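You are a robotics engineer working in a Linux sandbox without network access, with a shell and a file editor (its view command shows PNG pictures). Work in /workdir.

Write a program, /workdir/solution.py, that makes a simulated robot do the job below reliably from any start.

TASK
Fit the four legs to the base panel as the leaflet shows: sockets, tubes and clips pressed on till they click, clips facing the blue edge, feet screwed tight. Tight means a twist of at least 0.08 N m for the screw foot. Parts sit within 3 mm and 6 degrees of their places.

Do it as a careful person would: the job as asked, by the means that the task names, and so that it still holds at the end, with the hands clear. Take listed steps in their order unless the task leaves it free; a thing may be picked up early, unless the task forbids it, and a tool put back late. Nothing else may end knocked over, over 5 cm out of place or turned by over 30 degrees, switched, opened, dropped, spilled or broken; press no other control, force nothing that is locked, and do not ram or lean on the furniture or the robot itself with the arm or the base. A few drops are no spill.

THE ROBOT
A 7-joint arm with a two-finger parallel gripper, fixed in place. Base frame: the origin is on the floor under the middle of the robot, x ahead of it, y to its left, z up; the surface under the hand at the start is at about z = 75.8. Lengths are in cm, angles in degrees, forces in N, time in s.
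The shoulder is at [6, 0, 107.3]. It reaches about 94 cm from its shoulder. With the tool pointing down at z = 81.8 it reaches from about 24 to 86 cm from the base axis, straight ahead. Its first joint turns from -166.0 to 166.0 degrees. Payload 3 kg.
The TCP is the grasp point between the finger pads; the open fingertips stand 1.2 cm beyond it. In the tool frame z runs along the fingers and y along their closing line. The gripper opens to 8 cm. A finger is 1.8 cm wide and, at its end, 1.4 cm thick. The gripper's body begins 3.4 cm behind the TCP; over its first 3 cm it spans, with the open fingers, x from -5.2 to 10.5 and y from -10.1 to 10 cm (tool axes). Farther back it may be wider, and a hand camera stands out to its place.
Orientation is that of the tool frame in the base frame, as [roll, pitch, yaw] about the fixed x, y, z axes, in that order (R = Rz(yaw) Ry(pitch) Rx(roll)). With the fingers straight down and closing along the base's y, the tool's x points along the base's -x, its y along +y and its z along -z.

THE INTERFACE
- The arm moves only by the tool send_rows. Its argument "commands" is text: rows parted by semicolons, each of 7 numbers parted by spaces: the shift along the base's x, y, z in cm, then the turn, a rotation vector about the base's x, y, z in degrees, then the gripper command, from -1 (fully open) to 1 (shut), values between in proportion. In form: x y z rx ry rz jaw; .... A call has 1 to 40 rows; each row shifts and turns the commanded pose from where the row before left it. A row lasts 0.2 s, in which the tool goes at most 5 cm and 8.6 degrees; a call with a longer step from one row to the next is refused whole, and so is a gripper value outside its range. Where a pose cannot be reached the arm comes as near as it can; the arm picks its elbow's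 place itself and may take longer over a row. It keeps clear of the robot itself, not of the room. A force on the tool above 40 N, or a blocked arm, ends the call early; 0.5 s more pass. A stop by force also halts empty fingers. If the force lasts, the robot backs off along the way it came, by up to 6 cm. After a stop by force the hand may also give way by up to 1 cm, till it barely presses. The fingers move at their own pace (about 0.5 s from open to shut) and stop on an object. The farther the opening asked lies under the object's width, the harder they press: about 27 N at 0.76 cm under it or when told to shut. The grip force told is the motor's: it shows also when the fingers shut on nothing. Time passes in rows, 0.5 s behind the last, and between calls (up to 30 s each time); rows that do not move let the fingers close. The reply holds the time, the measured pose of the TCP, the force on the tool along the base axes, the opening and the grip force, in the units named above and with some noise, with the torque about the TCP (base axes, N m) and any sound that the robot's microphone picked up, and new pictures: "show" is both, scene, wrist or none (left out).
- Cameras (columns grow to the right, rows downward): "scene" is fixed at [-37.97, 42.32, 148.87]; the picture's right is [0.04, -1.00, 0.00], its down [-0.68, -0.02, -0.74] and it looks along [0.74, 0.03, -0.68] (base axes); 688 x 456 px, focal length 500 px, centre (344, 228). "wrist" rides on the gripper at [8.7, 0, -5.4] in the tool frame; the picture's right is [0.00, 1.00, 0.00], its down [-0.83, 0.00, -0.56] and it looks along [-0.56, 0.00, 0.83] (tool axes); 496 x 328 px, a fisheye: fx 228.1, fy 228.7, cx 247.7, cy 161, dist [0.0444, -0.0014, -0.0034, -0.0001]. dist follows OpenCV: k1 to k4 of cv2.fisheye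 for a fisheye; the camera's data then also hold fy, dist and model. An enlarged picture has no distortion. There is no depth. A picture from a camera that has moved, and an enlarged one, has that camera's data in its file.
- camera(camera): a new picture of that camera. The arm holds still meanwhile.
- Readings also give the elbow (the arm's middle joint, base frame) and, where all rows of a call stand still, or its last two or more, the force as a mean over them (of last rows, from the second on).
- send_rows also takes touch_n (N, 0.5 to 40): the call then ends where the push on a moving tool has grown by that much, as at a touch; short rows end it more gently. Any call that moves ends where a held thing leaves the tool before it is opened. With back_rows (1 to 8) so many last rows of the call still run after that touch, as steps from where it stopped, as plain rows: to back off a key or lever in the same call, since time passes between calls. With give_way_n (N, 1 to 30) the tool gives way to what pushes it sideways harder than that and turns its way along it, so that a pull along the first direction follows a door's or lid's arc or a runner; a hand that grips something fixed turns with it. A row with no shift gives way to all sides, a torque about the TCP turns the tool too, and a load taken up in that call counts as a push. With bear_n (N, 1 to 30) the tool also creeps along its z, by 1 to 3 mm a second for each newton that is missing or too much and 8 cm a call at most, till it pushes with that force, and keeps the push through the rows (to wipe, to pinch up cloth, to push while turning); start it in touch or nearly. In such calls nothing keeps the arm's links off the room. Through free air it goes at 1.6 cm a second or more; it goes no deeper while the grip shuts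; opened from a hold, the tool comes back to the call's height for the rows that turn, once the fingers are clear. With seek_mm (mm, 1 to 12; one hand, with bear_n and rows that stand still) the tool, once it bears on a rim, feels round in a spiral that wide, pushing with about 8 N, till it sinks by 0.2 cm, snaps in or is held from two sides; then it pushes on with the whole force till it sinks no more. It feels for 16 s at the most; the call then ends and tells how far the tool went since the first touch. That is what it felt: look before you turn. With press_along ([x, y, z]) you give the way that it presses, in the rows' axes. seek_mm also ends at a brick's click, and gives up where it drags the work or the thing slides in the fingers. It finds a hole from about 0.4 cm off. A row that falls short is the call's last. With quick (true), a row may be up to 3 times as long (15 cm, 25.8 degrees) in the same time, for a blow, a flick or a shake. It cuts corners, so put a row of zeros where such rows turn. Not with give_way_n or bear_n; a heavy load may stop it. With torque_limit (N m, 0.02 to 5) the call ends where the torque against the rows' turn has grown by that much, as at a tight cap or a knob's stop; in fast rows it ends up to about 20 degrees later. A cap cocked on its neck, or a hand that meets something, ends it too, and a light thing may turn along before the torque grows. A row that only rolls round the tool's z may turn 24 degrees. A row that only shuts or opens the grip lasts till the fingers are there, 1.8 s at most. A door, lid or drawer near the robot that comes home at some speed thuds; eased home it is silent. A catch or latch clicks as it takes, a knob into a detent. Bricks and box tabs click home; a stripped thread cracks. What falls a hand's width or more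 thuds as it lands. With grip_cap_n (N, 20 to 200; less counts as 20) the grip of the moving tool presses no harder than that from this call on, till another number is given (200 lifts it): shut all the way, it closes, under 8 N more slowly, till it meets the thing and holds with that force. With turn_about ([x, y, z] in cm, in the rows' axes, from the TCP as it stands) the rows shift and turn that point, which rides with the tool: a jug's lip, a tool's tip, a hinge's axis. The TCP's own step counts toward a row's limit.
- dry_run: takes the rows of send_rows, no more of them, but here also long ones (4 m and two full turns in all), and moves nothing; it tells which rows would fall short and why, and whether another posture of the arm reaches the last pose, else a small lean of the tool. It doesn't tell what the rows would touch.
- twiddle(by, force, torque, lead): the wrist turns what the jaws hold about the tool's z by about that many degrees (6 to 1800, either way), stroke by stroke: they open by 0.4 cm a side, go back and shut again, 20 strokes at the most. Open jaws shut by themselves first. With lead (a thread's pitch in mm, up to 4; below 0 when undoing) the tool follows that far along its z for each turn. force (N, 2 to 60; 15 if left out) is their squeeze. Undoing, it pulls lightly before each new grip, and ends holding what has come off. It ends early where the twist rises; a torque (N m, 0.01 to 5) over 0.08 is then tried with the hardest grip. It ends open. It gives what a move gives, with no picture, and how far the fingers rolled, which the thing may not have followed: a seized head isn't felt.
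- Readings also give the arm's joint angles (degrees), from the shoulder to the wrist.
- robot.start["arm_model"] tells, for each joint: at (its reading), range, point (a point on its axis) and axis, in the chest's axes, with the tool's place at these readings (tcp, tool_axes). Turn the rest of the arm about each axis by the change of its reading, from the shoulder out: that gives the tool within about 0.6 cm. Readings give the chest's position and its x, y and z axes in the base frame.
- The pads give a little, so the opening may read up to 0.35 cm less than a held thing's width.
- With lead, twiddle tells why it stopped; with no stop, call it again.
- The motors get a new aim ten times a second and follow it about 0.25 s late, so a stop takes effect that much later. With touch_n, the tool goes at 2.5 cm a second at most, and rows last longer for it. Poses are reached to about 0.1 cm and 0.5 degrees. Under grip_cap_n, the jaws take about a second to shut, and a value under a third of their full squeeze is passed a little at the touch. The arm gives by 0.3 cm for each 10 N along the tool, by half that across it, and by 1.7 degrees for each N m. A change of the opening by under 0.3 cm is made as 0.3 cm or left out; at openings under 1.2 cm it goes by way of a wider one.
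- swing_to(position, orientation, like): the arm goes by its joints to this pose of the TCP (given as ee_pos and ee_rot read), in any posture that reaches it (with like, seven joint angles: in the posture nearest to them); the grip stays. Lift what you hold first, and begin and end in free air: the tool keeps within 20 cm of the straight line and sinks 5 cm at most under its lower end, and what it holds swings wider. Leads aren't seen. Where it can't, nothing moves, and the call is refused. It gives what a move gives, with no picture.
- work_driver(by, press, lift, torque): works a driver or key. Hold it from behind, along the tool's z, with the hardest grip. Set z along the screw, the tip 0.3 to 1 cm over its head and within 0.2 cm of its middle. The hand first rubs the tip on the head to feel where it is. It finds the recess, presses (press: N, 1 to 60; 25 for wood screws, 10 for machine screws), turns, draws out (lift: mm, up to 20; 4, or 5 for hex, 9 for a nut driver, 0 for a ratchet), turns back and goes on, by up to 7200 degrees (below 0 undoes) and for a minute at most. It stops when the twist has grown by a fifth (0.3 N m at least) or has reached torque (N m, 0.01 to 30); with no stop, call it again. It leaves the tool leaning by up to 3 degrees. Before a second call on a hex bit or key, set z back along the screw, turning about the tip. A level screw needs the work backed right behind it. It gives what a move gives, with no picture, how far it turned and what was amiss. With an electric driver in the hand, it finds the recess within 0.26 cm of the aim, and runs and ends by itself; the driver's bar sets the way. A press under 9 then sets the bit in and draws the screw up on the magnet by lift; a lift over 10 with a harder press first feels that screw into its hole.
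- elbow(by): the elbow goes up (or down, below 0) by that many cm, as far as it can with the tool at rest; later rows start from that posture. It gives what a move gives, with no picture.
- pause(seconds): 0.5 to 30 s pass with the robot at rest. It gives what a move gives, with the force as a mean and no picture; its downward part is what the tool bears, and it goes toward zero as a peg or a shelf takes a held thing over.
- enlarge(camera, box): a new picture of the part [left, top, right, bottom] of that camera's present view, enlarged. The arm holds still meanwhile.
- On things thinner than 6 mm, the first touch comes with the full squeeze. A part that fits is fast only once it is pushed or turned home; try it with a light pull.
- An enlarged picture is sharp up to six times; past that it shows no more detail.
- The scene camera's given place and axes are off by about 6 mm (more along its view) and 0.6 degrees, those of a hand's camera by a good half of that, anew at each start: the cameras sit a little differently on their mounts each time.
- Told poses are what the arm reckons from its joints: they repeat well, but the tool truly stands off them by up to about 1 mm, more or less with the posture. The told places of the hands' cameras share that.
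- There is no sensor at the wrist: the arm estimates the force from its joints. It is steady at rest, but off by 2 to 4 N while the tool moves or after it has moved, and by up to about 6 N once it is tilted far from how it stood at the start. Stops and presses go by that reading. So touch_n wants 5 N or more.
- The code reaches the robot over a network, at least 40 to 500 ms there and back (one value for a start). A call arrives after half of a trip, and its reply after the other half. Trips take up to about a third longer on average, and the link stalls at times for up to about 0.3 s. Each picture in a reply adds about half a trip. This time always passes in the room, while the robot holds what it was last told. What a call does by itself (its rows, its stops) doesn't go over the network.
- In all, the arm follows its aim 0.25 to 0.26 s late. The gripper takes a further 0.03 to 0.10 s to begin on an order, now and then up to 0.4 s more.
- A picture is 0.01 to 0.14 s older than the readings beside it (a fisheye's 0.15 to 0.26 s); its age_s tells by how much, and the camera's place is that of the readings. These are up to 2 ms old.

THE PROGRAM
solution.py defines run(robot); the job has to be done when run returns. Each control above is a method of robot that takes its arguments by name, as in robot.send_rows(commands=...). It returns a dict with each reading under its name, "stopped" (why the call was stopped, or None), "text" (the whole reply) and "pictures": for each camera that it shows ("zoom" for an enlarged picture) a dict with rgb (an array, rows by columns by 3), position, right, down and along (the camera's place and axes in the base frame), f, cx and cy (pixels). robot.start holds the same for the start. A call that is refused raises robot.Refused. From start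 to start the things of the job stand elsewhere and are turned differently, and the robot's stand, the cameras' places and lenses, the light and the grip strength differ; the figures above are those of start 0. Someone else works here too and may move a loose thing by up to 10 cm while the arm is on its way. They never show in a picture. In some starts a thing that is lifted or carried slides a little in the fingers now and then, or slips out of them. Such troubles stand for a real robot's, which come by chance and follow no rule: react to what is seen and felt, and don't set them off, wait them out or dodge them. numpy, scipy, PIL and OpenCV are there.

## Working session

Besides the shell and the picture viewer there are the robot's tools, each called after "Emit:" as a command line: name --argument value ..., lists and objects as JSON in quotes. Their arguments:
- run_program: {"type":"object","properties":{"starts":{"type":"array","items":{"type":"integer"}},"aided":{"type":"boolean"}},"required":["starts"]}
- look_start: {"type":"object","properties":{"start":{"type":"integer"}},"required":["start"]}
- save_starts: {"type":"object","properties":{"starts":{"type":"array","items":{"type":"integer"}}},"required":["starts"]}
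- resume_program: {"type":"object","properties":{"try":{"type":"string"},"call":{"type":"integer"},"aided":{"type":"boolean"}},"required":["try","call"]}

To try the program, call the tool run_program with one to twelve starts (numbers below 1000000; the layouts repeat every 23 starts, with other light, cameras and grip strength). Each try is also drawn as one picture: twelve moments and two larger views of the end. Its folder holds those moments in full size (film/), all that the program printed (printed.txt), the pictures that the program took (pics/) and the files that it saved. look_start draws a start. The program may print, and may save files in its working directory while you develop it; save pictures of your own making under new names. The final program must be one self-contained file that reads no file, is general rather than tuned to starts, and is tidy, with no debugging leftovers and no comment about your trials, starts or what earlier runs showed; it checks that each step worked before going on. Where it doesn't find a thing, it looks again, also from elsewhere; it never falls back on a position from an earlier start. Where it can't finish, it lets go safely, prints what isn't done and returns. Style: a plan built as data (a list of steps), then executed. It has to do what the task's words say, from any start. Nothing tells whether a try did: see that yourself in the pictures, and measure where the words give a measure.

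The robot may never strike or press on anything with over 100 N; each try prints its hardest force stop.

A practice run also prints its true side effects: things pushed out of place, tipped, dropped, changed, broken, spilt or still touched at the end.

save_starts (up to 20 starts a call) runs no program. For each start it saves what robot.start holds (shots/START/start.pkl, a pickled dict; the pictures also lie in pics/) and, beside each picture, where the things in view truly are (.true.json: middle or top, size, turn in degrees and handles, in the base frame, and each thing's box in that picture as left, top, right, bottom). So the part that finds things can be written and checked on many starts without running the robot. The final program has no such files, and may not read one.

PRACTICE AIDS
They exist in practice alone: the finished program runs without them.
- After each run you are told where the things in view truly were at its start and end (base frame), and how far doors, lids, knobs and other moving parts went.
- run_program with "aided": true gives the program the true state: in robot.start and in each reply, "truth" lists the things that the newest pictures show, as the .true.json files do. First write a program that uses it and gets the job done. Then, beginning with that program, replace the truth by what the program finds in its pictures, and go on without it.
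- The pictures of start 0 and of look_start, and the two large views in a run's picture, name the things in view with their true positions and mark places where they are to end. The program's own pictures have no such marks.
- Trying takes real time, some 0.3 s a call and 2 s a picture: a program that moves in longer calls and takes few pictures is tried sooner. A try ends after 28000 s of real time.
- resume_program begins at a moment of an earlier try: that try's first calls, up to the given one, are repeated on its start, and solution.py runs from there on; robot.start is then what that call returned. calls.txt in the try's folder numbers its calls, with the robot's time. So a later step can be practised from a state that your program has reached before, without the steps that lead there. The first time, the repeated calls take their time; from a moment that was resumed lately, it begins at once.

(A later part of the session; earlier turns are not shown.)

View /workdir/runs/039_start88/film.png

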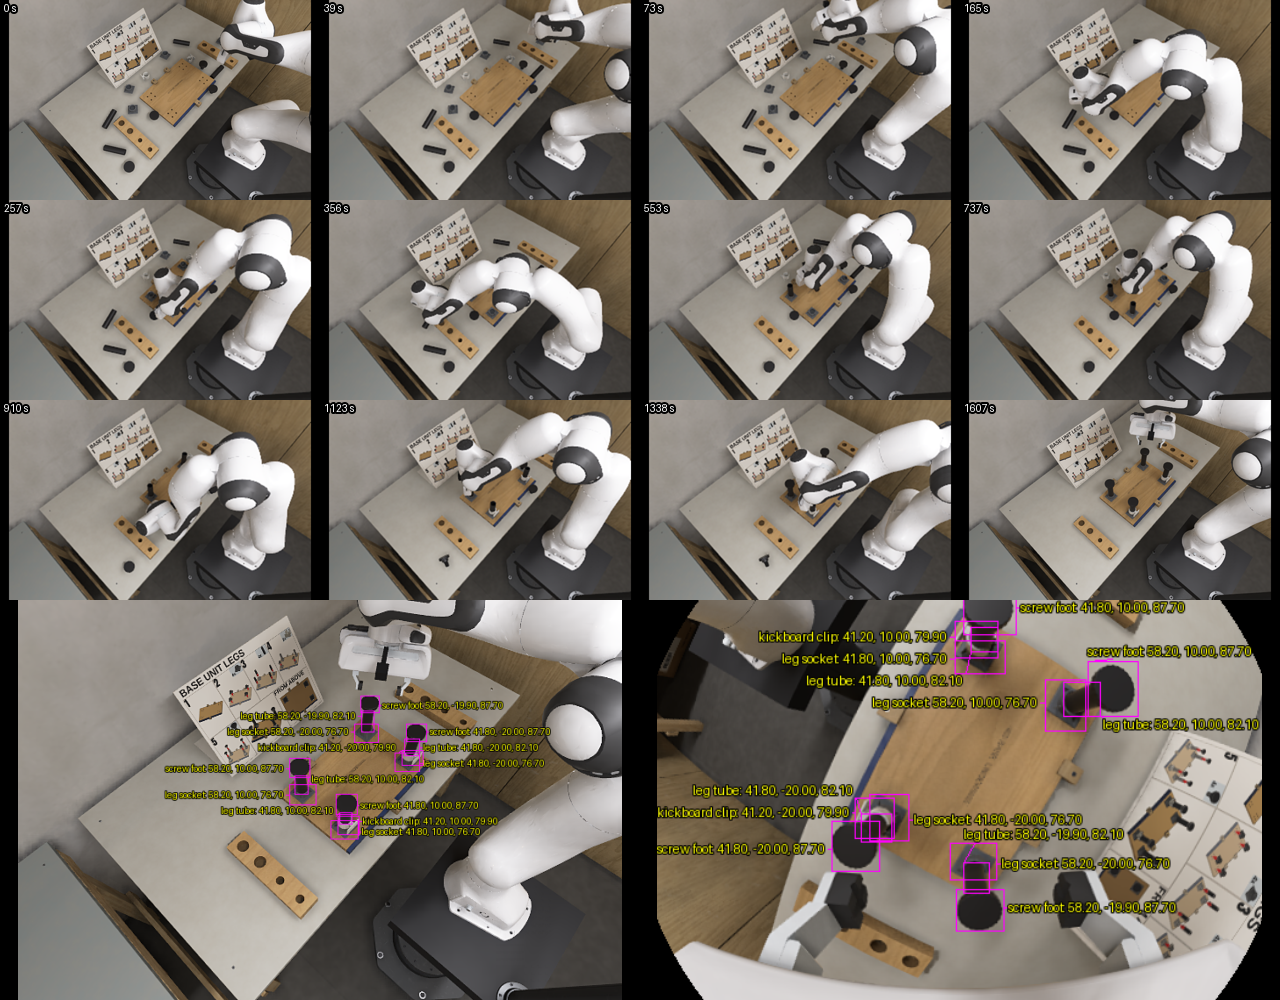

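```bash
cd /workdir; cat src/70_job.py
```

```text
# ---------------------------------------------------------------- the job

FRAMING = {SOCKET: 5.5, TUBE: 8.0, CLIP: 5.5, FOOT: 5.5}
FIRMLY_HELD, LOOSELY_HELD = (0.3, 0.08, 0.3, 0.8, 1.2, 1.5), (0.5, 0.1, 0.5, 1.5, 5.0, 5.0)
SLIDES = ([(x, z, 0) for z in (0, 0.6, 1.2, 1.8, -0.6) for x in (0, -0.6, -1.2, 0.6, 1.2) if x or z]
          + [(0, 0, angle) for angle in both_ways((4, 8, 13, 20, 32))])
DOUBT = {SOCKET: 0.06, TUBE: 0.02, CLIP: 0.06, FOOT: 0.06}   # how much better a part must match to count as slid
LEANING = 0.27
TIGHT = 0.15
THREAD_PITCH, THREAD_LENGTH = 3.0, 0.9   # mm; cm

# Views in the panel's frame: x, y, distance, radius, slant, and heading of the camera.
PANEL_VIEWS = [(-3, 0, 34, 22, 0, 0), (-5, 10, 25, 14, 0, 120), (-5, -10, 25, 14, 0, 240), (0, 0, 32, 22, 25, 180)]
WIDE_SURVEY = [(-10, y) for y in (-46, -23, 0, 23, 46)] + [(16, y) for y in (44, 22, 0, -22, -44)]
CLOSE_SURVEY = [(x, side * y) for x, side in ((-14, 1), (4, -1), (22, 1)) for y in range(-54, 55, 18)]
UNKNOWN = Shape("unknown", [Solid((20, -45, -2), (55, 50, 32)), Solid((-21, -65, -2), (35, 65, 11))])


def end_vote(part, z, view, others):
    """How far a part's end at the height z bears out its supposed way up: -1 to 1, or 0 if it is not seen."""
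    mark, ways = MARKS[part.shape], np.arange(0, 360, 4) if part.shape is TUBE else np.arange(40, 320, 4)
    points = apply(part.pose, [[radius * heading(way) + z * Z for way in ways] for radius in mark.rings])
    seen = view.shows(points) & ~hidden(points.reshape(-1, 3), view.eye, others).reshape(4, -1)
    seen = seen.all(0).reshape(-1, 5).all(1)
    if seen.mean() < 0.6 or angle_between(view.eye - points[0, 0], part.pose[:3, 2] * (1 if z else -1)) > 66:
        return 0.0
    light = np.log(sample(view.grey, view.project(points)) + 1.0)
    steps = (light[2:].mean(0) - light[:2].mean(0)).reshape(-1, 5).mean(1)[seen]
    contrast = np.percentile(steps, 80) if part.shape is TUBE else np.percentile(np.abs(steps), 70)
    marked = np.interp(contrast / mark.contrast, (0, 0.75, 1, 1.4), (-0.65, -0.55, 0, 1))
    return float(marked if z == mark.z else -marked)


def staging_rests(shape):
    """The ways to set a part down, each with its headings and its oddness. A tube is not stood up."""
    for poses, oddness in rests(shape):
        ways = range(0, 360, 20) if len(poses) > 1 else [0]
        if shape is not TUBE or len(poses) > 1:
            yield poses[0], ways, oddness
        if shape is CLIP and abs(poses[0, 2, 0]) < 0.5:
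            yield poses[0] @ turned_over(CLIP), ways, oddness


def aligned(goal, part):
    """Of the poses that are as good as the goal, the one nearest to a part's present pose."""
    relative = inverse(goal) @ part.pose
    spin = bearing([relative[0, 0] + relative[1, 1], relative[1, 0] - relative[0, 1]])
    return goal @ turn(Z, {SOCKET: 90 * round(spin / 90), CLIP: 0}.get(part.shape, spin))


class Job:
    def __init__(self, robot):
        self.arm = Arm(robot)
        self.planner = Planner(self.arm.chain)
        self.bench, self.panel_views = None, []
        self.legs = [{} for _ in LEG_PLACES]
        self.last_place = None
        self.search_headings = itertools.count(0, 50)

    # ------------------------------------------------------------ looking

    def find_panel(self):
        arm = self.arm
        panel, score = guess_panel(View(arm.robot.camera(camera="scene")["pictures"]["scene"]))
        views, turned = [], next(self.search_headings)
        for x, y, distance, radius, slant, way in PANEL_VIEWS if score > 0.6 else ():
            point = apply(panel, (x, y, 0))
            view = arm.look(point, radius, eyes_over(point, distance, (0, 12, 25), slant),
                            [Thing(UNKNOWN, panel), Thing(WALLS, panel)], bearing(panel[:3, 0]) + way + turned)
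            if view and not views:
                panel, holes = match_holes(view, panel)
                view = view if holes > 6.5 else None
            views += [view] if view else []
        if len(views) >= 3:
            mount, panel, residual, used = calibrate(views, panel)
            if used >= 3 and residual < 1.2:
                arm.mount, arm.table = mount, Thing(OVER_TABLE, panel)
                self.bench, self.panel_views = Bench(panel), views
                return
        arm.swing(arm.joints + [30, -10, 0, 0, 0, 0, 0])
        raise Trouble("the panel is not to be seen")

    def sweep(self, places, distance, things):
        points = [apply(self.bench.panel.pose, (x, y, 0)) for x, y in places]
        views = [self.arm.look(point, distance * 2 / 3, eyes_over(point, distance), things) for point in points]
        return [view for view in views if view]

    def survey(self):
        bench = self.bench
        things = bench.things + [Thing(UNKNOWN, bench.panel.pose)]
        views = self.panel_views + self.sweep(WIDE_SURVEY, 36, things)
        self.arm.mount, panel, _, _ = calibrate(views, bench.panel.pose)
        self.bench = bench = Bench(panel)
        bench.take_stock(views)
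        if any(bench.missing(shape) for shape in COUNTS) or not bench.all_of(LEAFLET):
            bench.take_stock(views + self.sweep(CLOSE_SURVEY, 28, things))
        if not bench.all_of(LEAFLET):
            bench.things.append(Thing(Shape("unknown", UNKNOWN.solids[:1]), panel, fitted=True))
        self.last_place = bench.panel.middle

    def views_of(self, point):
        """Pictures of the surroundings of a point from two sides."""
        point, things = np.append(point[:2], PANEL_Z), self.bench.things
        sides = bearing(point - self.arm.chain.shoulder) + np.array([[110, 140, 80], [-110, -140, -80]])
        views = [self.arm.look(point, 19, eyes_over(point, 30, (0, 15, 30), 15, ways), things) for ways in sides]
        return [view for view in views if view]

    def search_anew(self, parts):
        """Forgets parts whose poses are in doubt and looks for them on the whole table."""
        bench = self.bench
        views = [view for part in parts for view in self.views_of(part.middle)]
        views += self.sweep(WIDE_SURVEY, 36, bench.things)
        bench.things[:] = [thing for thing in bench.things if thing not in parts]
        bench.take_stock(views)

    def look_around(self, point):
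        """Brings the surroundings of a point up to date, and searches on while something is missing."""
        bench, views = self.bench, self.views_of(point)
        bench.take_stock(views)
        for places, distance in ((WIDE_SURVEY, 36), (CLOSE_SURVEY, 28)):
            if any(bench.missing(shape) for shape in SEATS):
                views += self.sweep(places, distance, bench.things)
                bench.take_stock(views)
        self.keep_seated_feet()

    def keep_seated_feet(self):
        """Counts a foot that has dropped into a tube's mouth as put in: lifting it could pull the tube out."""
        for (leg, parts), foot in itertools.product(enumerate(self.legs), self.loose(FOOT)):
            seat = self.bench.seat_of(FOOT, leg)
            offset = foot.middle - seat.middle
            if (TUBE in parts and FOOT not in parts and angle_between(foot.pose[:3, 2], Z) < 5
                    and np.linalg.norm(offset[:2]) < 0.45 and -0.3 < offset[2] < SEATS[FOOT].entered):
                foot.pose, foot.fitted, parts[FOOT] = moved(seat.pose, offset[2] * Z), True, foot

    def find_ends(self, part):
        """Looks at the ends of a tube or a clip and turns its frame the way that they show."""
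        ends = sorted((0.0, 2 * part.shape.middle[2]),
                      key=lambda z: np.linalg.norm(apply(part.pose, z * Z) - self.arm.chain.shoulder))
        others, used, votes = self.bench.besides(part), [], {z: [] for z in ends}
        self.last_place = part.middle
        for slant, z in itertools.product((50, 35, 50), ends):
            point, outward = apply(part.pose, z * Z), part.pose[:3, 2] * (1 if z else -1)
            face = apply(part.pose, rim(MARKS[part.shape].rings[-1], z)[:, :3]) + 0.4 * outward
            eyes = [(eye, cost + (angle_between(eye - point, outward) / 35) ** 2) for distance in (17, 24)
                    for eye, cost in eyes_over(point, distance, (0, 20, 35, 50, 65), slant, range(0, 360, 15))
                    if angle_between(eye - point, outward) < 62 and hidden(face, eye, others).mean() < 0.2
                    and all(angle_between(eye - point, earlier - point) > 15 for earlier in used)]
            if view := self.arm.look(point, FRAMING[part.shape] - 1, eyes, self.bench.things):
                used.append(view.eye)
                self.see_again(part, view)
                if vote := end_vote(part, z, view, others):
                    votes[z].append(vote)
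            cast = sum(votes.values(), [])
            if abs(sum(cast)) >= 1 or len(cast) >= 3:
                break
        if sum(np.mean(own) for own in votes.values() if own) < 0:
            part.pose = part.pose @ turned_over(part.shape)
        part.ends_known = any(votes.values())

    def see_again(self, part, view):
        """Refines a part's pose from a close view."""
        others, spreads = self.bench.besides(part), (0.4, 0.2, 0.1, 0.05)
        again = fit(part, [view], others, (0.5, 0.5, 0.05, 0.4, 0.4, 8), spreads=spreads)
        if again.score < 0.55:
            free = fit(part, [view], others, (0.5, 0.5, 0.3, 5, 5, 8), spreads=spreads)
            again = free if free.score > again.score + 0.15 and free.base > TABLE_Z - 0.2 else again
        if again.score < CONVINCING or np.linalg.norm(again.middle - part.middle) > 1.2:
            raise Trouble(f"the {part.shape.name} is not where it was")
        part.pose = again.pose

    def see_load(self, view):
        """Measures how the held part sits in the hand, where it may have slid."""
        arm = self.arm

        def fitted(x, z, angle):
            guess = replace(arm.load, pose=arm.pose @ shift(x, 0, z) @ turn(Y, angle) @ arm.load.pose)
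            freedom = LOOSELY_HELD if angle else FIRMLY_HELD
            return fit(guess, [view], (), freedom, arm.pose, (0.4, 0.25, 0.15, 0.08, 0.04))

        def merit(thing):
            return thing.score - DOUBT[thing.shape] - 0.003 * np.linalg.norm(difference(best.pose, thing.pose)[1])

        best = fitted(0, 0, 0)
        if best.score < 0.75:
            slid = max((fitted(*slide) for slide in SLIDES), key=merit)
            best = slid if merit(slid) > best.score else best
        if best.score < 0.3:
            raise Trouble("the part is not to be made out in the hand")
        arm.load.pose = inverse(arm.pose) @ best.pose
        return best

    # ------------------------------------------------------------ taking and setting down

    def take(self, plan):
        """Grips a part after a last look at it, and lifts it clear."""
        arm, part = self.arm, plan.part
        self.last_place = part.middle
        self.planner.tried.append(plan.tool)
        arm.open_to(plan.opening)
        arm.come_to(plan.joints, between(plan.tool, plan.path[0], 3), self.bench.things)
        planned = part.pose
        self.see_again(part, arm.picture(part.middle, FRAMING[part.shape]))
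        path = part.pose @ inverse(planned) @ np.array(plan.path)
        arm.settle_at(path[0], 0.1)
        for tool in path[1:]:
            if not arm.feel_along(tool, 0.5 if len(path) == 2 else 0.3):
                raise Trouble("something is in the fingers' way")
        arm.settle_at(path[-1], 0.1)
        arm.close_on(plan.grip.width)
        arm.load = replace(part, pose=inverse(plan.grip.pose))
        self.bench.things.remove(part)
        self.lift(max(LIFT, SEATS[part.shape].rise * self.bench.is_on_leg(part)))
        self.leave_brink()

    def leave_brink(self):
        """Carries a part that was taken near the table's front edge inward, low over the table."""
        arm, panel = self.arm, self.bench.panel.pose
        lacking = TABLE_X[0] + BRINK - apply(inverse(panel) @ arm.pose, arm.load.middle)[0]
        for length, up in itertools.product(np.arange(lacking, 2, -1.5), (0, 1.5, 3)):
            corner = moved(arm.pose, up * Z)
            rising, onward = between(arm.pose, corner), between(corner, moved(corner, length * panel[:3, 0]), 1)
            postures = arm.chain.follow(arm.joints, rising + onward)
            if postures is not None and arm.body().gap(self.bench.things, postures[len(rising):]) > 1.2:
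                arm.glide(corner, pace=0.8, rest=0)
                arm.glide(onward[-1], pace=1.5)
                arm.mind_contact()
                return

    def lift(self, height):
        if not self.arm.glide(moved(self.arm.pose, height * Z), pace=0.8):
            raise Trouble(f"the part did not come up: {self.arm.reply['stopped']}")

    def carry_over(self, goals, rise, costs=0.0):
        """Brings the held part over one of the goals; gives the plan for setting it down, or None."""
        arm, turns = self.arm, SYMMETRIES[self.arm.load.shape]
        costs = np.repeat(np.broadcast_to(costs, len(goals)), len(turns))
        goals = [replace(goal, pose=goal.pose @ turned) for goal in goals for turned in turns]
        grip = Grip(inverse(arm.load.pose), arm.load_width)
        plans = self.planner.plans(goals, [grip], self.bench.things, rise, costs, limit=2 * TOO_DEAR)
        for plan in itertools.islice(plans, 6):
            above = arm.chain.follow(plan.joints, between(plan.tool, moved(plan.tool, rise * Z), 4))
            if above is not None and arm.travel(above[-1], self.bench.things):
                self.planner.tried.append(plan.tool)
                arm.settle_at(moved(plan.tool, rise * Z), 0.15)
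                return plan
        return None

    def let_go(self, opening):
        """Opens the fingers; gives the part, now on the bench again."""
        arm = self.arm
        part, arm.load = replace(arm.load, pose=arm.pose @ arm.load.pose), None
        self.bench.things.append(part)
        self.last_place = part.middle
        arm.release(opening)
        return part

    def withdraw(self):
        """Takes the open hand back along its axis, or upward if that way is barred."""
        arm, start = self.arm, self.arm.pose
        if not arm.glide(start @ shift(z=-APPROACH), pace=1.0):
            arm.glide(start, pace=1.0)
            self.lift(2 * APPROACH)

    def set_down(self, stages, costs=0.0):
        """Rests the held part on a stage; if the fingers stand out under it, it is let go just over one."""
        arm = self.arm
        for drop in (0, 0.35, 0.9):
            raised = [replace(stage, pose=moved(stage.pose, drop * Z)) for stage in stages]
            if plan := self.carry_over(raised, LIFT, costs):
                break
        else:
            raise Trouble("there is no way to set the part down")
        held = self.see_load(arm.picture(apply(arm.pose, arm.load.middle), 6.5))
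        tool = aligned(plan.part.pose, held) @ inverse(arm.load.pose)
        arm.settle_at(moved(tool, 1.0 * Z), 0.15)
        arm.feel_along(tool, 0.25)
< truncated lines 277-324 >
...ter which a final grip can take a part, or None."""
        planner, things = self.planner, self.bench.things
        stages, costs = self.stages(part)
        return planner.staging(part, finals, stages, costs, things) or planner.staging(
            part, planner.feeding_grips(finals, stages, costs, self.bench.besides(part)), stages, costs, things)

    def prepare(self, part, finals):
        """Makes a part easier to take: sets it down elsewhere, or moves a neighbour out of the way."""
        things = self.bench.things
        way = not self.is_pinned(part, things) and self.way_to_grips(part, finals)
        for other in sorted(self.loose(*SEATS), key=lambda other: np.linalg.norm(other.middle - part.middle))[1:4]:
            rest = self.bench.besides(other)
            if not way and np.linalg.norm(other.middle - part.middle) < 18 and not self.is_pinned(part, rest) and next(
                    self.planner.picks(part, GRIPS[part.shape], rest), None):
                way = self.way_aside(other, part.middle)
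        if way:
            self.move(way)
        return bool(way)

    def nudge(self, part):
        """Pushes a part that is hemmed in to where it has room; tells whether there was a way."""
        arm, things = self.arm, self.bench.things
        plans = (plan for step in self.bench.pushes(part, arm.chain.shoulder)
                 for plan in self.planner.nudges(part, step, things))
        plan = not part.stands_tall and next(plans, None)
        if not plan:
            return False
        self.last_place = part.middle
        self.planner.tried.append(plan.path[1])
        arm.open_to(0)
        arm.come_to(plan.joints, between(plan.path[1], plan.path[0], 3), things)
        if arm.feel_along(plan.path[1]):
            arm.feel_along(plan.path[2], 0.3)
            arm.glide(moved(arm.pose, 0.5 * unit((plan.path[1] - plan.path[2])[:3, 3])))
        part.pose = moved(part.pose, (arm.pose - plan.path[1])[:3, 3] * [1, 1, 0])
        self.withdraw()
        arm.open_to(8)
        self.look_around(part.middle)
        return True

    def loose(self, *shapes):
        return [thing for thing in self.bench.things if thing.shape in shapes and not thing.fitted]

    def lying_on(self, goal):
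        """The loose parts that are in the way of a part going to its goal."""
        rise = SEATS[goal.shape].rise
        column = np.array([apply(goal.pose, goal.shape.skin) + height * Z for height in (0, rise / 2, rise)])
        return [part for part in self.loose(*SEATS) if gap_to([part], column) < 1.2]

    def clear_away(self, part, point):
        """Gets a part out of the way; tells whether it could be moved."""
        if way := self.way_aside(part, point):
            self.move(way)
        return bool(way) or self.nudge(part)

    def fetch(self, goal):
        """Takes a part in a grip with which it can be brought to a goal."""
        bench, shape = self.bench, goal.shape
        for _ in range(10):
            in_the_way = self.lying_on(goal)
            strays = [part for part in in_the_way if part.shape is not shape or part is not in_the_way[0]]
            if strays and self.clear_away(strays[0], goal.middle):
                continue
            fixtures = [thing for thing in bench.things if thing not in in_the_way]
            finals = self.planner.fitting_grips(goal, fixtures, SEATS[shape].rise)
            parts = [part for part in in_the_way if part.shape is shape] or sorted(self.loose(shape), key=lambda part: (
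                part.failures, not part.ends_known, np.linalg.norm(part.middle - goal.middle)))
            if not parts:
                raise DeadEnd(f"no {shape.name} is to be seen")
            plans = []
            for part in parts:
                if shape in MARKS and not part.ends_known and not plans:
                    self.find_ends(part)
                if (shape not in MARKS or part.ends_known) and not self.is_pinned(part, bench.things):
                    plans += itertools.islice(self.planner.picks(part, finals, bench.things), 1)
            if plans:
                plan = min(plans, key=lambda plan: plan.cost + 3 * plan.part.failures)
                plan.part.failures += 1
                return self.take(plan)
            if not any(self.prepare(part, finals) for part in parts) and not any(map(self.nudge, parts)):
                break
        self.search_anew(self.loose(shape))
        raise DeadEnd(f"no {shape.name} can be gripped")

    # ------------------------------------------------------------ fitting

    def aim(self, goal, host):
        """Looks at the held part and at its host; gives the tool's pose for home."""
        arm, target = self.arm, goal.pose
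        middle = apply(arm.pose, arm.load.middle)
        view = arm.picture(middle if goal.shape is TUBE else middle - 1.2 * Z, FRAMING[goal.shape])
        held = self.see_load(view)
        if goal.shape in MARKS and held.failures < 3 and end_vote(held, 2 * goal.shape.middle[2], view, []) < -0.3:
            arm.load.pose, arm.load.ends_known = arm.load.pose @ turned_over(goal.shape), False
            raise Trouble(f"the {goal.shape.name} seems to be upside down")
        mouth = apply(host.pose, host.shape.middle + host.shape.bounds.half[2] * Z)
        if view.shows(mouth):
            seen = fit(host, [view], [held], (0.12, 0.12, 0.02, 0.2, 0.2, 0.3), pose(mouth), (0.2, 0.1, 0.05))
            if seen.score > 0.3:
                target = moved(target, (apply(seen.pose @ inverse(host.pose), mouth) - mouth) * [1, 1, 0])
        return aligned(target, held) @ inverse(arm.load.pose)

    def insert(self, goal, host):
        """Lowers the held part into its seat and, but for a foot, presses it till it clicks."""
        arm, seat = self.arm, SEATS[goal.shape]
        for count in range(3):
            home = self.aim(goal, host)
            hand = Body(arm.chain, arm.opening + 0.6)
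            if hand.hand_gap(self.bench.things, between(home, moved(home, seat.rise * Z))) < -0.25:
                raise Trouble(f"the {goal.shape.name} has slid too far in the fingers")
            arm.settle_at(moved(home, (seat.rise - 1.2) * Z))
            arm.sounds.clear()
            unloaded = arm.force[2]
            arm.feel_along(moved(home, (seat.entered - 0.4) * Z), 0.3)
            if count and arm.pose[2, 3] - home[2, 3] > seat.entered:
                arm.seek()
                arm.feel_along(moved(arm.pose, (home[2, 3] + seat.entered - 0.4 - arm.pose[2, 3]) * Z), 0.3)
            entered = arm.pose[2, 3] - home[2, 3] < seat.entered
            if entered and (goal.shape is FOOT or arm.press(home[2, 3] - 0.7, unloaded, 30)):
                return
            self.lift(home[2, 3] + seat.rise - arm.pose[2, 3])
        if entered and goal.shape in MARKS:
            arm.load.pose, arm.load.ends_known = arm.load.pose @ turned_over(goal.shape), goal.shape is CLIP
            raise Trouble(f"the {goal.shape.name} does not click; it may be upside down")
        raise Trouble(f"the {goal.shape.name} does not go home")

    def confirm(self, part):
        """Gives a seated part as it is seen, if need be from elsewhere; None if it is not there."""
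        view = self.arm.picture(part.middle, FRAMING[part.shape])
        for count in range(3):
            if count:
                ways = bearing(view.eye - part.middle) + np.arange(60, 181, 30)
                eyes = eyes_over(part.middle, 22, (15, 30, 45), 30, ways)
                view = self.arm.look(part.middle, FRAMING[part.shape], eyes, self.bench.things) or view
            seen = fit(part, [view], self.bench.besides(part), (0.2, 0.2, 0.1, 1.5, 1.5, 8))
            turned_by = np.linalg.norm(difference(part.pose, aligned(seen.pose, part))[1])
            if seen.score > CONVINCING and np.linalg.norm(seen.middle - part.middle) < 0.45 and turned_by < 4.5:
                return seen
        return None

    def press_again(self, part):
        """Takes hold of a seated part and presses it down once more."""
        arm, grips = self.arm, [grip for grip in GRIPS[part.shape] if grip.for_fitting]
        if plan := next(self.planner.plans([part], grips, self.bench.things), None):
            arm.open_to(plan.opening)
            arm.come_to(plan.joints, between(plan.tool, plan.path[0], 3), self.bench.things)
            if arm.feel_along(plan.tool):
                arm.close_on(plan.grip.width)
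                arm.sounds.clear()
                arm.press(plan.tool[2, 3] - 0.5, arm.force[2], 27)
                arm.release(plan.opening)
            self.withdraw()

    def straighten(self, part, seen):
        top = part.shape.middle + part.shape.bounds.half[2] * Z
        if np.linalg.norm((apply(seen.pose, top) - apply(part.pose, top))[:2]) > LEANING:
            self.press_again(part)

    def give_up(self, part, leg):
        """Counts a part as loose again."""
        part.fitted = False
        del self.legs[leg][part.shape]
        raise Trouble(f"the {part.shape.name} is not in its seat")

    def fit_part(self, shape, leg):
        goal, seat, parts = self.bench.seat_of(shape, leg), SEATS[shape], self.legs[leg]
        if shape not in parts:
            self.fetch(goal)
            if not (plan := self.carry_over([goal], seat.rise)):
                raise Trouble(f"the {shape.name} cannot be brought to its seat")
            self.insert(goal, parts.get(seat.host) or Thing(HOLES, self.bench.panel.pose @ pose(LEG_PLACES[leg])))
            part = parts[shape] = self.let_go(plan.opening)
            part.pose, part.fitted = aligned(goal.pose, part), True
            if shape is FOOT:
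                part.pose = moved(part.pose, THREAD_LENGTH * Z)
            self.withdraw()
        seen = self.confirm(parts[shape]) or self.give_up(parts[shape], leg)
        if shape is TUBE:
            self.straighten(parts[shape], seen)

    def turn_home(self):
        """Turns the foot between the fingers; tells whether it got tight."""
        for _ in range(3):
            reply = self.arm.call("twiddle", by=720, force=15, torque=TIGHT, lead=THREAD_PITCH)
            tight = "rose to the torque" in reply["text"]
            if tight or reply["stopped"]:
                return tight
        return False

    def screw_tight(self, leg):
        if FOOT not in self.legs[leg]:
            self.fit_part(FOOT, leg)
        arm, foot, goal = self.arm, self.legs[leg][FOOT], self.bench.seat_of(FOOT, leg)
        if arm.has_popped:
            self.press_again(self.legs[leg][TUBE])
        upright = [grip for grip in GRIPS[FOOT] if grip.kind == (0, 0)]
        plans = list(itertools.islice(self.planner.plans([foot], upright, self.bench.things), 12))
        if not plans:
            raise Trouble("the foot is out of reach")
        plan = min(plans, key=lambda plan: (
            plan.cost + abs(plan.joints[6] - arm.joints[6]) / 90 + (plan.joints[6] / 90) ** 2))
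        self.planner.tried.append(plan.tool)
        arm.open_to(7.0)
        arm.come_to(plan.joints, between(plan.tool, plan.path[0], 3), self.bench.things)
        seen = self.confirm(foot) or self.give_up(foot, leg)
        tool = moved(plan.tool, seen.middle - foot.middle)
        arm.come_to(plan.joints, between(tool, tool @ shift(z=-APPROACH), 3), self.bench.things)
        if not arm.feel_along(tool):
            raise Trouble("something is in the fingers' way")
        arm.settle_at(tool)
        tight = self.turn_home()
        foot.pose = moved(foot.pose, max(arm.pose[2, 3] - tool[2, 3], goal.middle[2] - foot.middle[2]) * Z)
        arm.open_to(7.0)
        self.withdraw()
        seen = self.confirm(foot)
        if not tight:
            self.press_again(self.legs[leg][TUBE])
            raise Trouble("the foot does not get tight; its tube may have been turning with it")
        if not seen or seen.middle[2] - goal.middle[2] > 0.25:
            raise Trouble("the foot has not come down")
        self.straighten(foot, seen)

    # ------------------------------------------------------------ after trouble

    def free_hand(self):
        arm = self.arm
        if arm.load:
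            self.lift(2.0)
            self.set_down(*self.stages(replace(arm.load, pose=arm.pose @ arm.load.pose)))
        elif self.last_place is not None:
            if arm.opening < 0.5:
                self.last_place = arm.pose[:3, 3]
            if arm.body().gap(self.bench.things, arm.joints) < 1.5:
                arm.open_to(max(arm.opening + 1.0, 4 * (1 - arm.jaw)))
                self.withdraw()
        arm.open_to(8)

    def recover(self):
        """Frees the hand and looks at the place where it last worked."""
        self.free_hand()
        if self.last_place is not None:
            self.look_around(self.last_place)

    def park(self):
        point = apply(self.bench.panel.pose, (-3, 0, 0))
        self.arm.open_to(8)
        if not self.arm.look(point, 26, eyes_over(point, 42), self.bench.things):
            self.lift(2 * APPROACH)

    def stand_down(self):
        """Leaves the work undone, with nothing in the hand."""
        arm = self.arm
        with suppress(*SETBACKS):
            self.free_hand()
        with suppress(*SETBACKS):
            if arm.load:
                arm.feel_along(moved(arm.pose, (TABLE_Z - arm.pose[2, 3]) * Z))
                self.let_go(arm.opening + 1.5)
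                self.withdraw()
            if self.bench:
                self.park()


# ---------------------------------------------------------------- the plan

@dataclass(frozen=True)
class Step:
    name: str
    action: Callable
    arguments: tuple = ()
    tries: int = 12


LEG_NAMES = ("rear left", "rear right", "front left", "front right")
FRONT_LEGS = (2, 3)


def build_plan():
    steps = [Step("find the panel", Job.find_panel), Step("survey the table", Job.survey)]
    for shape, legs in ((SOCKET, range(4)), (TUBE, range(4)), (CLIP, FRONT_LEGS)):
        steps += [Step(f"press on the {LEG_NAMES[leg]} {shape.name}", Job.fit_part, (shape, leg)) for leg in legs]
    for leg in range(4):
        steps += [Step(f"put in the {LEG_NAMES[leg]} foot", Job.fit_part, (FOOT, leg)),
                  Step(f"screw the {LEG_NAMES[leg]} foot tight", Job.screw_tight, (leg,))]
    return steps + [Step("take the hand away", Job.park)]


def carry_out(job, step):
    job.planner.tried.clear()
    used = 0
    while used < step.tries:
        try:
            if used:
                job.recover()
            step.action(job, *step.arguments)
            return True
        except SETBACKS as trouble:
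            print(f"{step.name}: {trouble}")
            used += getattr(trouble, "weight", 1)
    return False


def run(robot):
    job, steps = Job(robot), build_plan()
    for index, step in enumerate(steps):
        if not carry_out(job, step):
            job.stand_down()
            print("Not done:", "; ".join(step.name for step in steps[index:]))
            return
    print("All four legs are fitted.")
```

```bash
cd /workdir; cat src/40_arm.py | sed -n 95,224p; cat src/50_motion.py
```

```text
                seeds[:, 0] = bearings[todo]
                rest = self.tool_at(seeds)[:, :3, :3].transpose(0, 2, 1) @ targets[todo, :3, :3]
                seeds[:, 6] = np.degrees(np.arctan2(rest[:, 1, 0] - rest[:, 0, 1], rest[:, 0, 0] + rest[:, 1, 1]))
                joints, met = self.solve(targets[todo], seeds)
                value = np.where(met, self.strain(joints)[0] + (np.maximum(55 - joints[:, 3], 0) / 15) ** 2, np.inf)
                better = value < strain[todo]
                best[todo[better]], strain[todo[better]] = joints[better], value[better]
        return best, strain

    def follow(self, joints, targets):
        """The postures along a series of near tool poses, or None if one is not reached."""
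        postures = []
        for target in targets:
            solution, met = self.solve(target[None], joints, rounds=8, relax=False)
            if not met[0] or np.abs(solution[0] - joints).max() > 45:
                return None
            joints = solution[0]
            postures.append(joints)
        return np.array(postures)


def gap_to(things, points, radii=0.0, enough=3.0):
    """The least gap between points (or balls) and things, counted up to `enough`."""
    radii = np.broadcast_to(radii, points.shape[:-1]).ravel()
    points = points.reshape(-1, 3)
    least = enough
    for thing in things:
        reach = np.linalg.norm(thing.shape.bounds.half) + enough
        near = ((points - thing.middle) ** 2).sum(1) < (reach + radii) ** 2
        if near.any():
            least = min(least, (thing.distance(points[near]) - radii[near]).min())
    return least


class Body:
    """The hand at one opening, with its load, for tests of clearance."""

    skins = {}

    def __init__(self, chain, opening, load=None):
        key = round(opening, 1)
        if key not in self.skins:
            self.skins[key] = np.vstack([solid.skin(0.6) for solid in fingers(key, FINGER)]
                                        + [solid.skin(1.3) for solid in HAND_BODY[:3]]
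                                        + [solid.skin(1.8) for solid in HAND_BODY[3:]])
        self.chain, self.load, self.points = chain, load, self.skins[key]
        if load is not None:
            self.points = np.vstack([self.points, apply(load.pose, load.shape.skin)])

    def hand_gap(self, things, tools, enough=3.0):
        points = apply(np.reshape(tools, (-1, 4, 4)), self.points)
        from_column = np.hypot(*(points - self.chain.shoulder).T[:2]).min() - 13.0
        return min(points[..., 2].min() - TABLE_Z, from_column, gap_to(things, points, enough=enough))

    def arm_gap(self, things, joints, enough=3.0):
        balls, radii = self.chain.balls_at(joints), ARM_BALLS[:, 4]
        return min((balls[..., 2] - radii).min() - TABLE_Z, gap_to(things, balls, radii, enough))

    def gap(self, things, joints, enough=3.0):
        return min(self.arm_gap(things, joints, enough),
                   self.hand_gap(things, self.chain.tool_at(joints), enough))


class Router:
    """Finds ways between postures. If a table is given, the load stays over it, and off its brink if it can."""

    def __init__(self, body, things, table=None):
        self.body, self.chain, self.things, self.table = body, body.chain, things, table
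        self.random = np.random.default_rng(0)

    def is_clear(self, ends, gaps, margin):
        """Whether the way between two postures keeps the margin, or gains it from ends that lack it."""
        tools = self.chain.tool_at(ends)
        length = np.linalg.norm(tools[1, :3, 3] - tools[0, :3, 3]) + 0.25 * np.abs(ends[1] - ends[0]).max()
        count = int(length / (0.5 + margin)) + 2
        for share in sorted(np.arange(1, count) / count, key=lambda value: abs(value - 0.5)):
            joints = ends[0] + share * (ends[1] - ends[0])
            gained = gaps * 0.8 - 0.1 + 0.04 * margin ** 2 * length * np.array([share, 1 - share])
            if self.table and self.table.distance(apply(self.chain.tool_at(joints)[0], self.body.load.middle)) > 0:
                return False
            if self.body.gap(self.things, joints) < min(margin, *gained):
                return False
        return True

    def stops(self, ends, samples):
        """Postures around both ends of a way and its middle: higher up, farther in or out, and at random."""
        seeds = np.vstack([ends, ends.mean(0)])
        tools = self.chain.tool_at(seeds)
        inward = unit((self.chain.shoulder - tools[:, :3, 3]) * [1, 1, 0])
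        steps = ((5, 0), (11, 0), (5, 7), (12, 10), (20, 3), (26, 16), (5, -7), (14, -12))
        targets = [moved(tools, up * Z + back * inward) for up, back in steps]
        for size in np.geomspace(1.5, 14, samples):
            step = size * self.random.normal([0, 0, 0.7, 0, 0, 0], [0.7, 0.7, 0.5, 0.025, 0.025, 0.025])
            targets.append(moved(tools @ twist(step * [0, 0, 0, 1, 1, 1]), step[:3]))
        joints, met = self.chain.solve(np.vstack(targets), np.tile(seeds, (len(targets), 1)), 16, relax=False)
        return joints[met]

    def route(self, start, goal, margin, samples):
        """Postures that lead from the start to the goal, or None."""
        postures = np.array([start, goal])
        gaps = np.array([self.body.gap(self.things, joints) for joints in postures])
        if self.is_clear(postures, gaps, margin):
            return postures
        stops = self.stops(postures, samples)
        room = np.array([self.body.gap(self.things, joints) for joints in stops])
        postures, gaps = np.vstack([postures, stops[room > margin]]), np.append(gaps, room[room > margin])
        places = self.chain.tool_at(postures)[:, :3, 3]
        lengths = np.linalg.norm(places - places[:, None], axis=-1)
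        lengths += 0.25 * np.abs(postures - postures[:, None]).max(-1)
        lengths += 4 + lengths ** 2 * samples / 1000
        if self.table and not samples:
            lengths += 5 * np.maximum(BRINK + self.table.distance(places), 0)
        lengths[0, 1] = lengths[1, 0] = np.inf
        passed = set()
        for _ in range(80 + 4 * samples):
            before = dijkstra(lengths, indices=1, return_predecessors=True)[1]
            if before[0] < 0:
                break
            way = [0]
            while way[-1] != 1:
                way.append(before[way[-1]])
            for first, second in zip(way, way[1:]):
                if (first, second) not in passed and not self.is_clear(
                        postures[[first, second]], gaps[[first, second]], margin):
                    lengths[first, second] = lengths[second, first] = np.inf
                    break
                passed.add((first, second))
            else:
                return postures[way]
        return None
# ---------------------------------------------------------------- the arm itself

LONGEST_SWING = np.array([40, 40, 60, 60, 70, 70, 170])

# Ever narrower routes: the gap to keep, the number of random stops to try, and the share of a full swing.
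ROUTE_TIERS = ((2.0, 0, 1.0), (1.6, 30, 0.6), (0.8, 80, 0.3))


class Arm:
    """Drives the robot and keeps its last readings."""

    def __init__(self, robot):
        self.robot, self.chain = robot, Chain(robot.start)
        self.mount = np.eye(4)
        self.jaw = -1.0
        self.load, self.load_width = None, 0.0
        self.table = None
        self.sounds, self.has_popped = [], False
        self.note(robot.start)

    def note(self, reply):
        self.reply = reply
        self.pose = pose(reply["ee_pos"], Rotation.from_euler("xyz", reply["ee_rot"], degrees=True).as_matrix())
        self.joints = np.array(reply["joint angles"], float)
        self.opening = float(reply["gripper_width"])
        self.force = np.array(reply.get("mean force", reply["force"]), float)
        self.sounds += [row for row in reply["text"].splitlines() if row.startswith("heard")]
        self.has_popped |= any("pop" in sound for sound in self.sounds)
        return reply

    def call(self, name, **arguments):
        try:
            self.note(getattr(self.robot, name)(**arguments))
        except self.robot.Refused as refusal:
            raise Refusal(f"{name} was refused: {refusal}") from refusal
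        if self.load and self.opening < 0.4 * self.load_width:
            self.load = None
            raise Trouble("the part slipped out of the fingers")
        return self.reply

    def body(self):
        return Body(self.chain, self.opening if self.load else 4 * (1 - self.jaw), self.load)

    def rows(self, steps, **options):
        """Sends rows of shifts and turns; tells whether they ran to their end."""
        rows = [" ".join(f"{value:.4f}" for value in (*step, self.jaw)) for step in steps]
        for first in range(0, len(rows), 40):
            reply = self.call("send_rows", commands="; ".join(rows[first:first + 40]), **options)
            if reply["stopped"] or "leant" in reply["text"]:
                return False
        return True

    def rest(self, count=2):
        return self.rows([np.zeros(6)] * count)

    def glide(self, target, pace=2.0, rest=1, **options):
        """Moves in a straight line, by at most `pace` cm a row."""
        offset, rotation = difference(self.pose, target)
        count = max(1, math.ceil(max(np.linalg.norm(offset) / pace, np.linalg.norm(rotation) / 6)))
        return self.rows([np.append(offset, rotation) / count] * count + [np.zeros(6)] * rest, **options)

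    def mind_contact(self):
        """Gives way if a move through free air has run into something."""
        if self.reply["stopped"] or np.linalg.norm(self.force) > 12:
            self.rows([np.append(0.03 * self.force, np.zeros(3))] * 2 + [np.zeros(6)])
            raise Trouble("the hand ran into something")

    def settle_at(self, target, within=0.06):
        """Glides to a pose and takes out what is left of the error."""
        for _ in range(3):
            upright = self.glide(target, pace=1.5, rest=2)
            self.mind_contact()
            if not upright:
                raise Trouble("the arm cannot hold the tool that way")
            offset, rotation = difference(self.pose, target)
            if np.linalg.norm(offset) < within and np.linalg.norm(rotation) < within * 10:
                return
        if np.linalg.norm(offset) > 0.4:
            raise Trouble("the arm fell short")

    def feel_along(self, target, pace=0.5):
        """Glides to a pose unless something is in the way; tells whether it got there."""
        before = self.force
        way = unit(target[:3, 3] - self.pose[:3, 3])
        for _ in range(5):
            if self.glide(target, pace, rest=2, touch_n=9):
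                return (before - self.force) @ way < 9
            self.rest(3)
            if (before - self.force) @ way > 6:
                break
        return False

    def has_clicked(self):
        return any("snap" in sound or "click" in sound for sound in self.sounds)

    def press(self, lowest, unloaded, hardest):
        """Pushes down step by step, at most to the height `lowest`; eases off and tells whether it clicked."""
        while not self.has_clicked() and self.force[2] - unloaded < hardest and self.pose[2, 3] > lowest:
            if not self.rows([[0, 0, -0.15, 0, 0, 0], np.zeros(6), np.zeros(6)]):
                break
        self.rows([[0, 0, 0.03 * max(self.force[2] - unloaded - 2, 0), 0, 0, 0], np.zeros(6), np.zeros(6)])
        return self.has_clicked()

    def seek(self):
        """Feels round for the opening under a part that bears on a rim."""
        self.rows([np.zeros(6)] * 2, bear_n=8, seek_mm=4, press_along=[0, 0, -1])

    def open_to(self, width):
        self.jaw = float(np.clip(1 - width / 4, -1, 1))
        self.rest(1)

    def close_on(self, width):
        self.open_to(0)
        self.load_width = width
        if not -0.6 < self.opening - width < 0.3:
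            raise Trouble("the fingers did not close on the part")

    def release(self, width):
        """Opens by little steps at first, so that the fingers do not jerk what they held."""
        for gap in (0.25, 0.6):
            self.open_to(min(self.load_width + gap, width))
        self.open_to(width)

    def swing(self, joints):
        """Goes to a posture by the joints, or else in rows along the same way."""
        target = self.chain.tool_at(joints)[0]
        try:
            self.call("swing_to", position=target[:3, 3].tolist(), orientation=roll_pitch_yaw(target),
                      like=[float(angle) for angle in joints])
        except Refusal:
            count = int(np.abs(joints - self.joints).max() / 1.2) + 2
            tools = self.chain.tool_at(np.linspace(self.joints, joints, count))
            self.rows([np.append(*difference(*ends)) for ends in zip(tools, tools[1:])] + [np.zeros(6)])
            if "robot's body" in str(self.reply["stopped"]) or np.abs(joints - self.joints).max() > 30:
                raise
        self.mind_contact()

    def travel(self, goal, things):
        """Swings to a posture; tells whether there was a clear way."""
        router = Router(self.body(), things, self.load and self.table)
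        for margin, samples, stride in ROUTE_TIERS:
            postures = router.route(self.joints, goal, margin, samples)
            if postures is not None:
                for first, second in zip(postures, postures[1:]):
                    count = math.ceil((np.abs(second - first) / LONGEST_SWING).max() / stride - 0.01)
                    for joints in np.linspace(first, second, count + 1)[1:]:
                        self.swing(joints)
                return True
        return False

    def come_to(self, joints, tools, things):
        """Travels to the last of some tool poses that lead away from a posture."""
        postures = self.chain.follow(joints, tools)
        if postures is None or not self.travel(postures[-1], things):
            raise Trouble("there is no clear way for the arm")
        self.settle_at(tools[-1], 0.15)

    def picture(self, point, radius):
        """An enlarged picture from the hand camera of a ball about a point."""
        local = apply(inverse(self.pose @ CAMERA), point)
        distance, aside = np.linalg.norm(local), math.hypot(local[0], local[1])
        lens = self.robot.start["pictures"]["wrist"]
        off_axis = math.atan2(aside, local[2])
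        middle = lens["f"] * off_axis * (1 + 0.04 * off_axis ** 2) * local[:2] / max(aside, 1e-6)
        half = max(lens["f"] * 0.95 * math.atan(radius / distance), 36)
        rows, columns = np.shape(lens["rgb"])[:2]
        column, row = np.clip(middle + [lens["cx"], lens["cy"]], 30, [columns - 30, rows - 30])
        box = [max(column - half, 0), max(row - half, 0), min(column + half, columns), min(row + half, rows)]
        reply = self.robot.enlarge(camera="wrist", box=[int(value) for value in box])
        return View(reply["pictures"]["zoom"], self.mount, self.pose, self.opening)

    def look(self, point, radius, eyes, things, turned=None):
        """A picture from the best of the places `eyes`, a list of (place, cost); None if none will do."""
        if not eyes:
            return None
        tools, costs = [], []
        for eye, cost in eyes:
            for roll in range(0, 360, 30):
                camera = frame(eye, point - eye, heading(roll + 90) + 0.01 * Z) @ turn(X, -10)
                tool = camera @ inverse(CAMERA)
                tools.append(tool)
                off = 0 if turned is None else angle_between(heading(roll), heading(turned))
                costs.append(cost + (angle_between(tool[:3, 2], -Z) / 60) ** 2 + (off / 25) ** 2)
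        joints, strain = self.chain.reach(tools)
        costs = np.array(costs) + strain + np.abs(joints - self.joints) @ [0.4, 0.4, 1, 0.4, 1, 0.5, 0.6] / 100
        body = self.body()
        free = (index for index in np.argsort(costs)[:np.isfinite(costs).sum()][:200]
                if body.gap(things, joints[index]) >= 2.2)
        for index in itertools.islice(free, 5):
            with suppress(Refusal):
                if self.travel(joints[index], things):
                    self.rest(1)
                    return self.picture(point, radius)
        return None


def eyes_over(point, distance, slants=(0, 15, 30, 45), ideal=0, headings=range(0, 360, 30)):
    """Camera places around a point, the dearer the more their slant differs from the ideal."""
    return [(point + distance * (math.cos(math.radians(slant)) * Z + math.sin(math.radians(slant)) * heading(way)),
             (abs(slant - ideal) / 15) ** 1.5)
            for slant in slants for way in (headings if slant else [0])]
```

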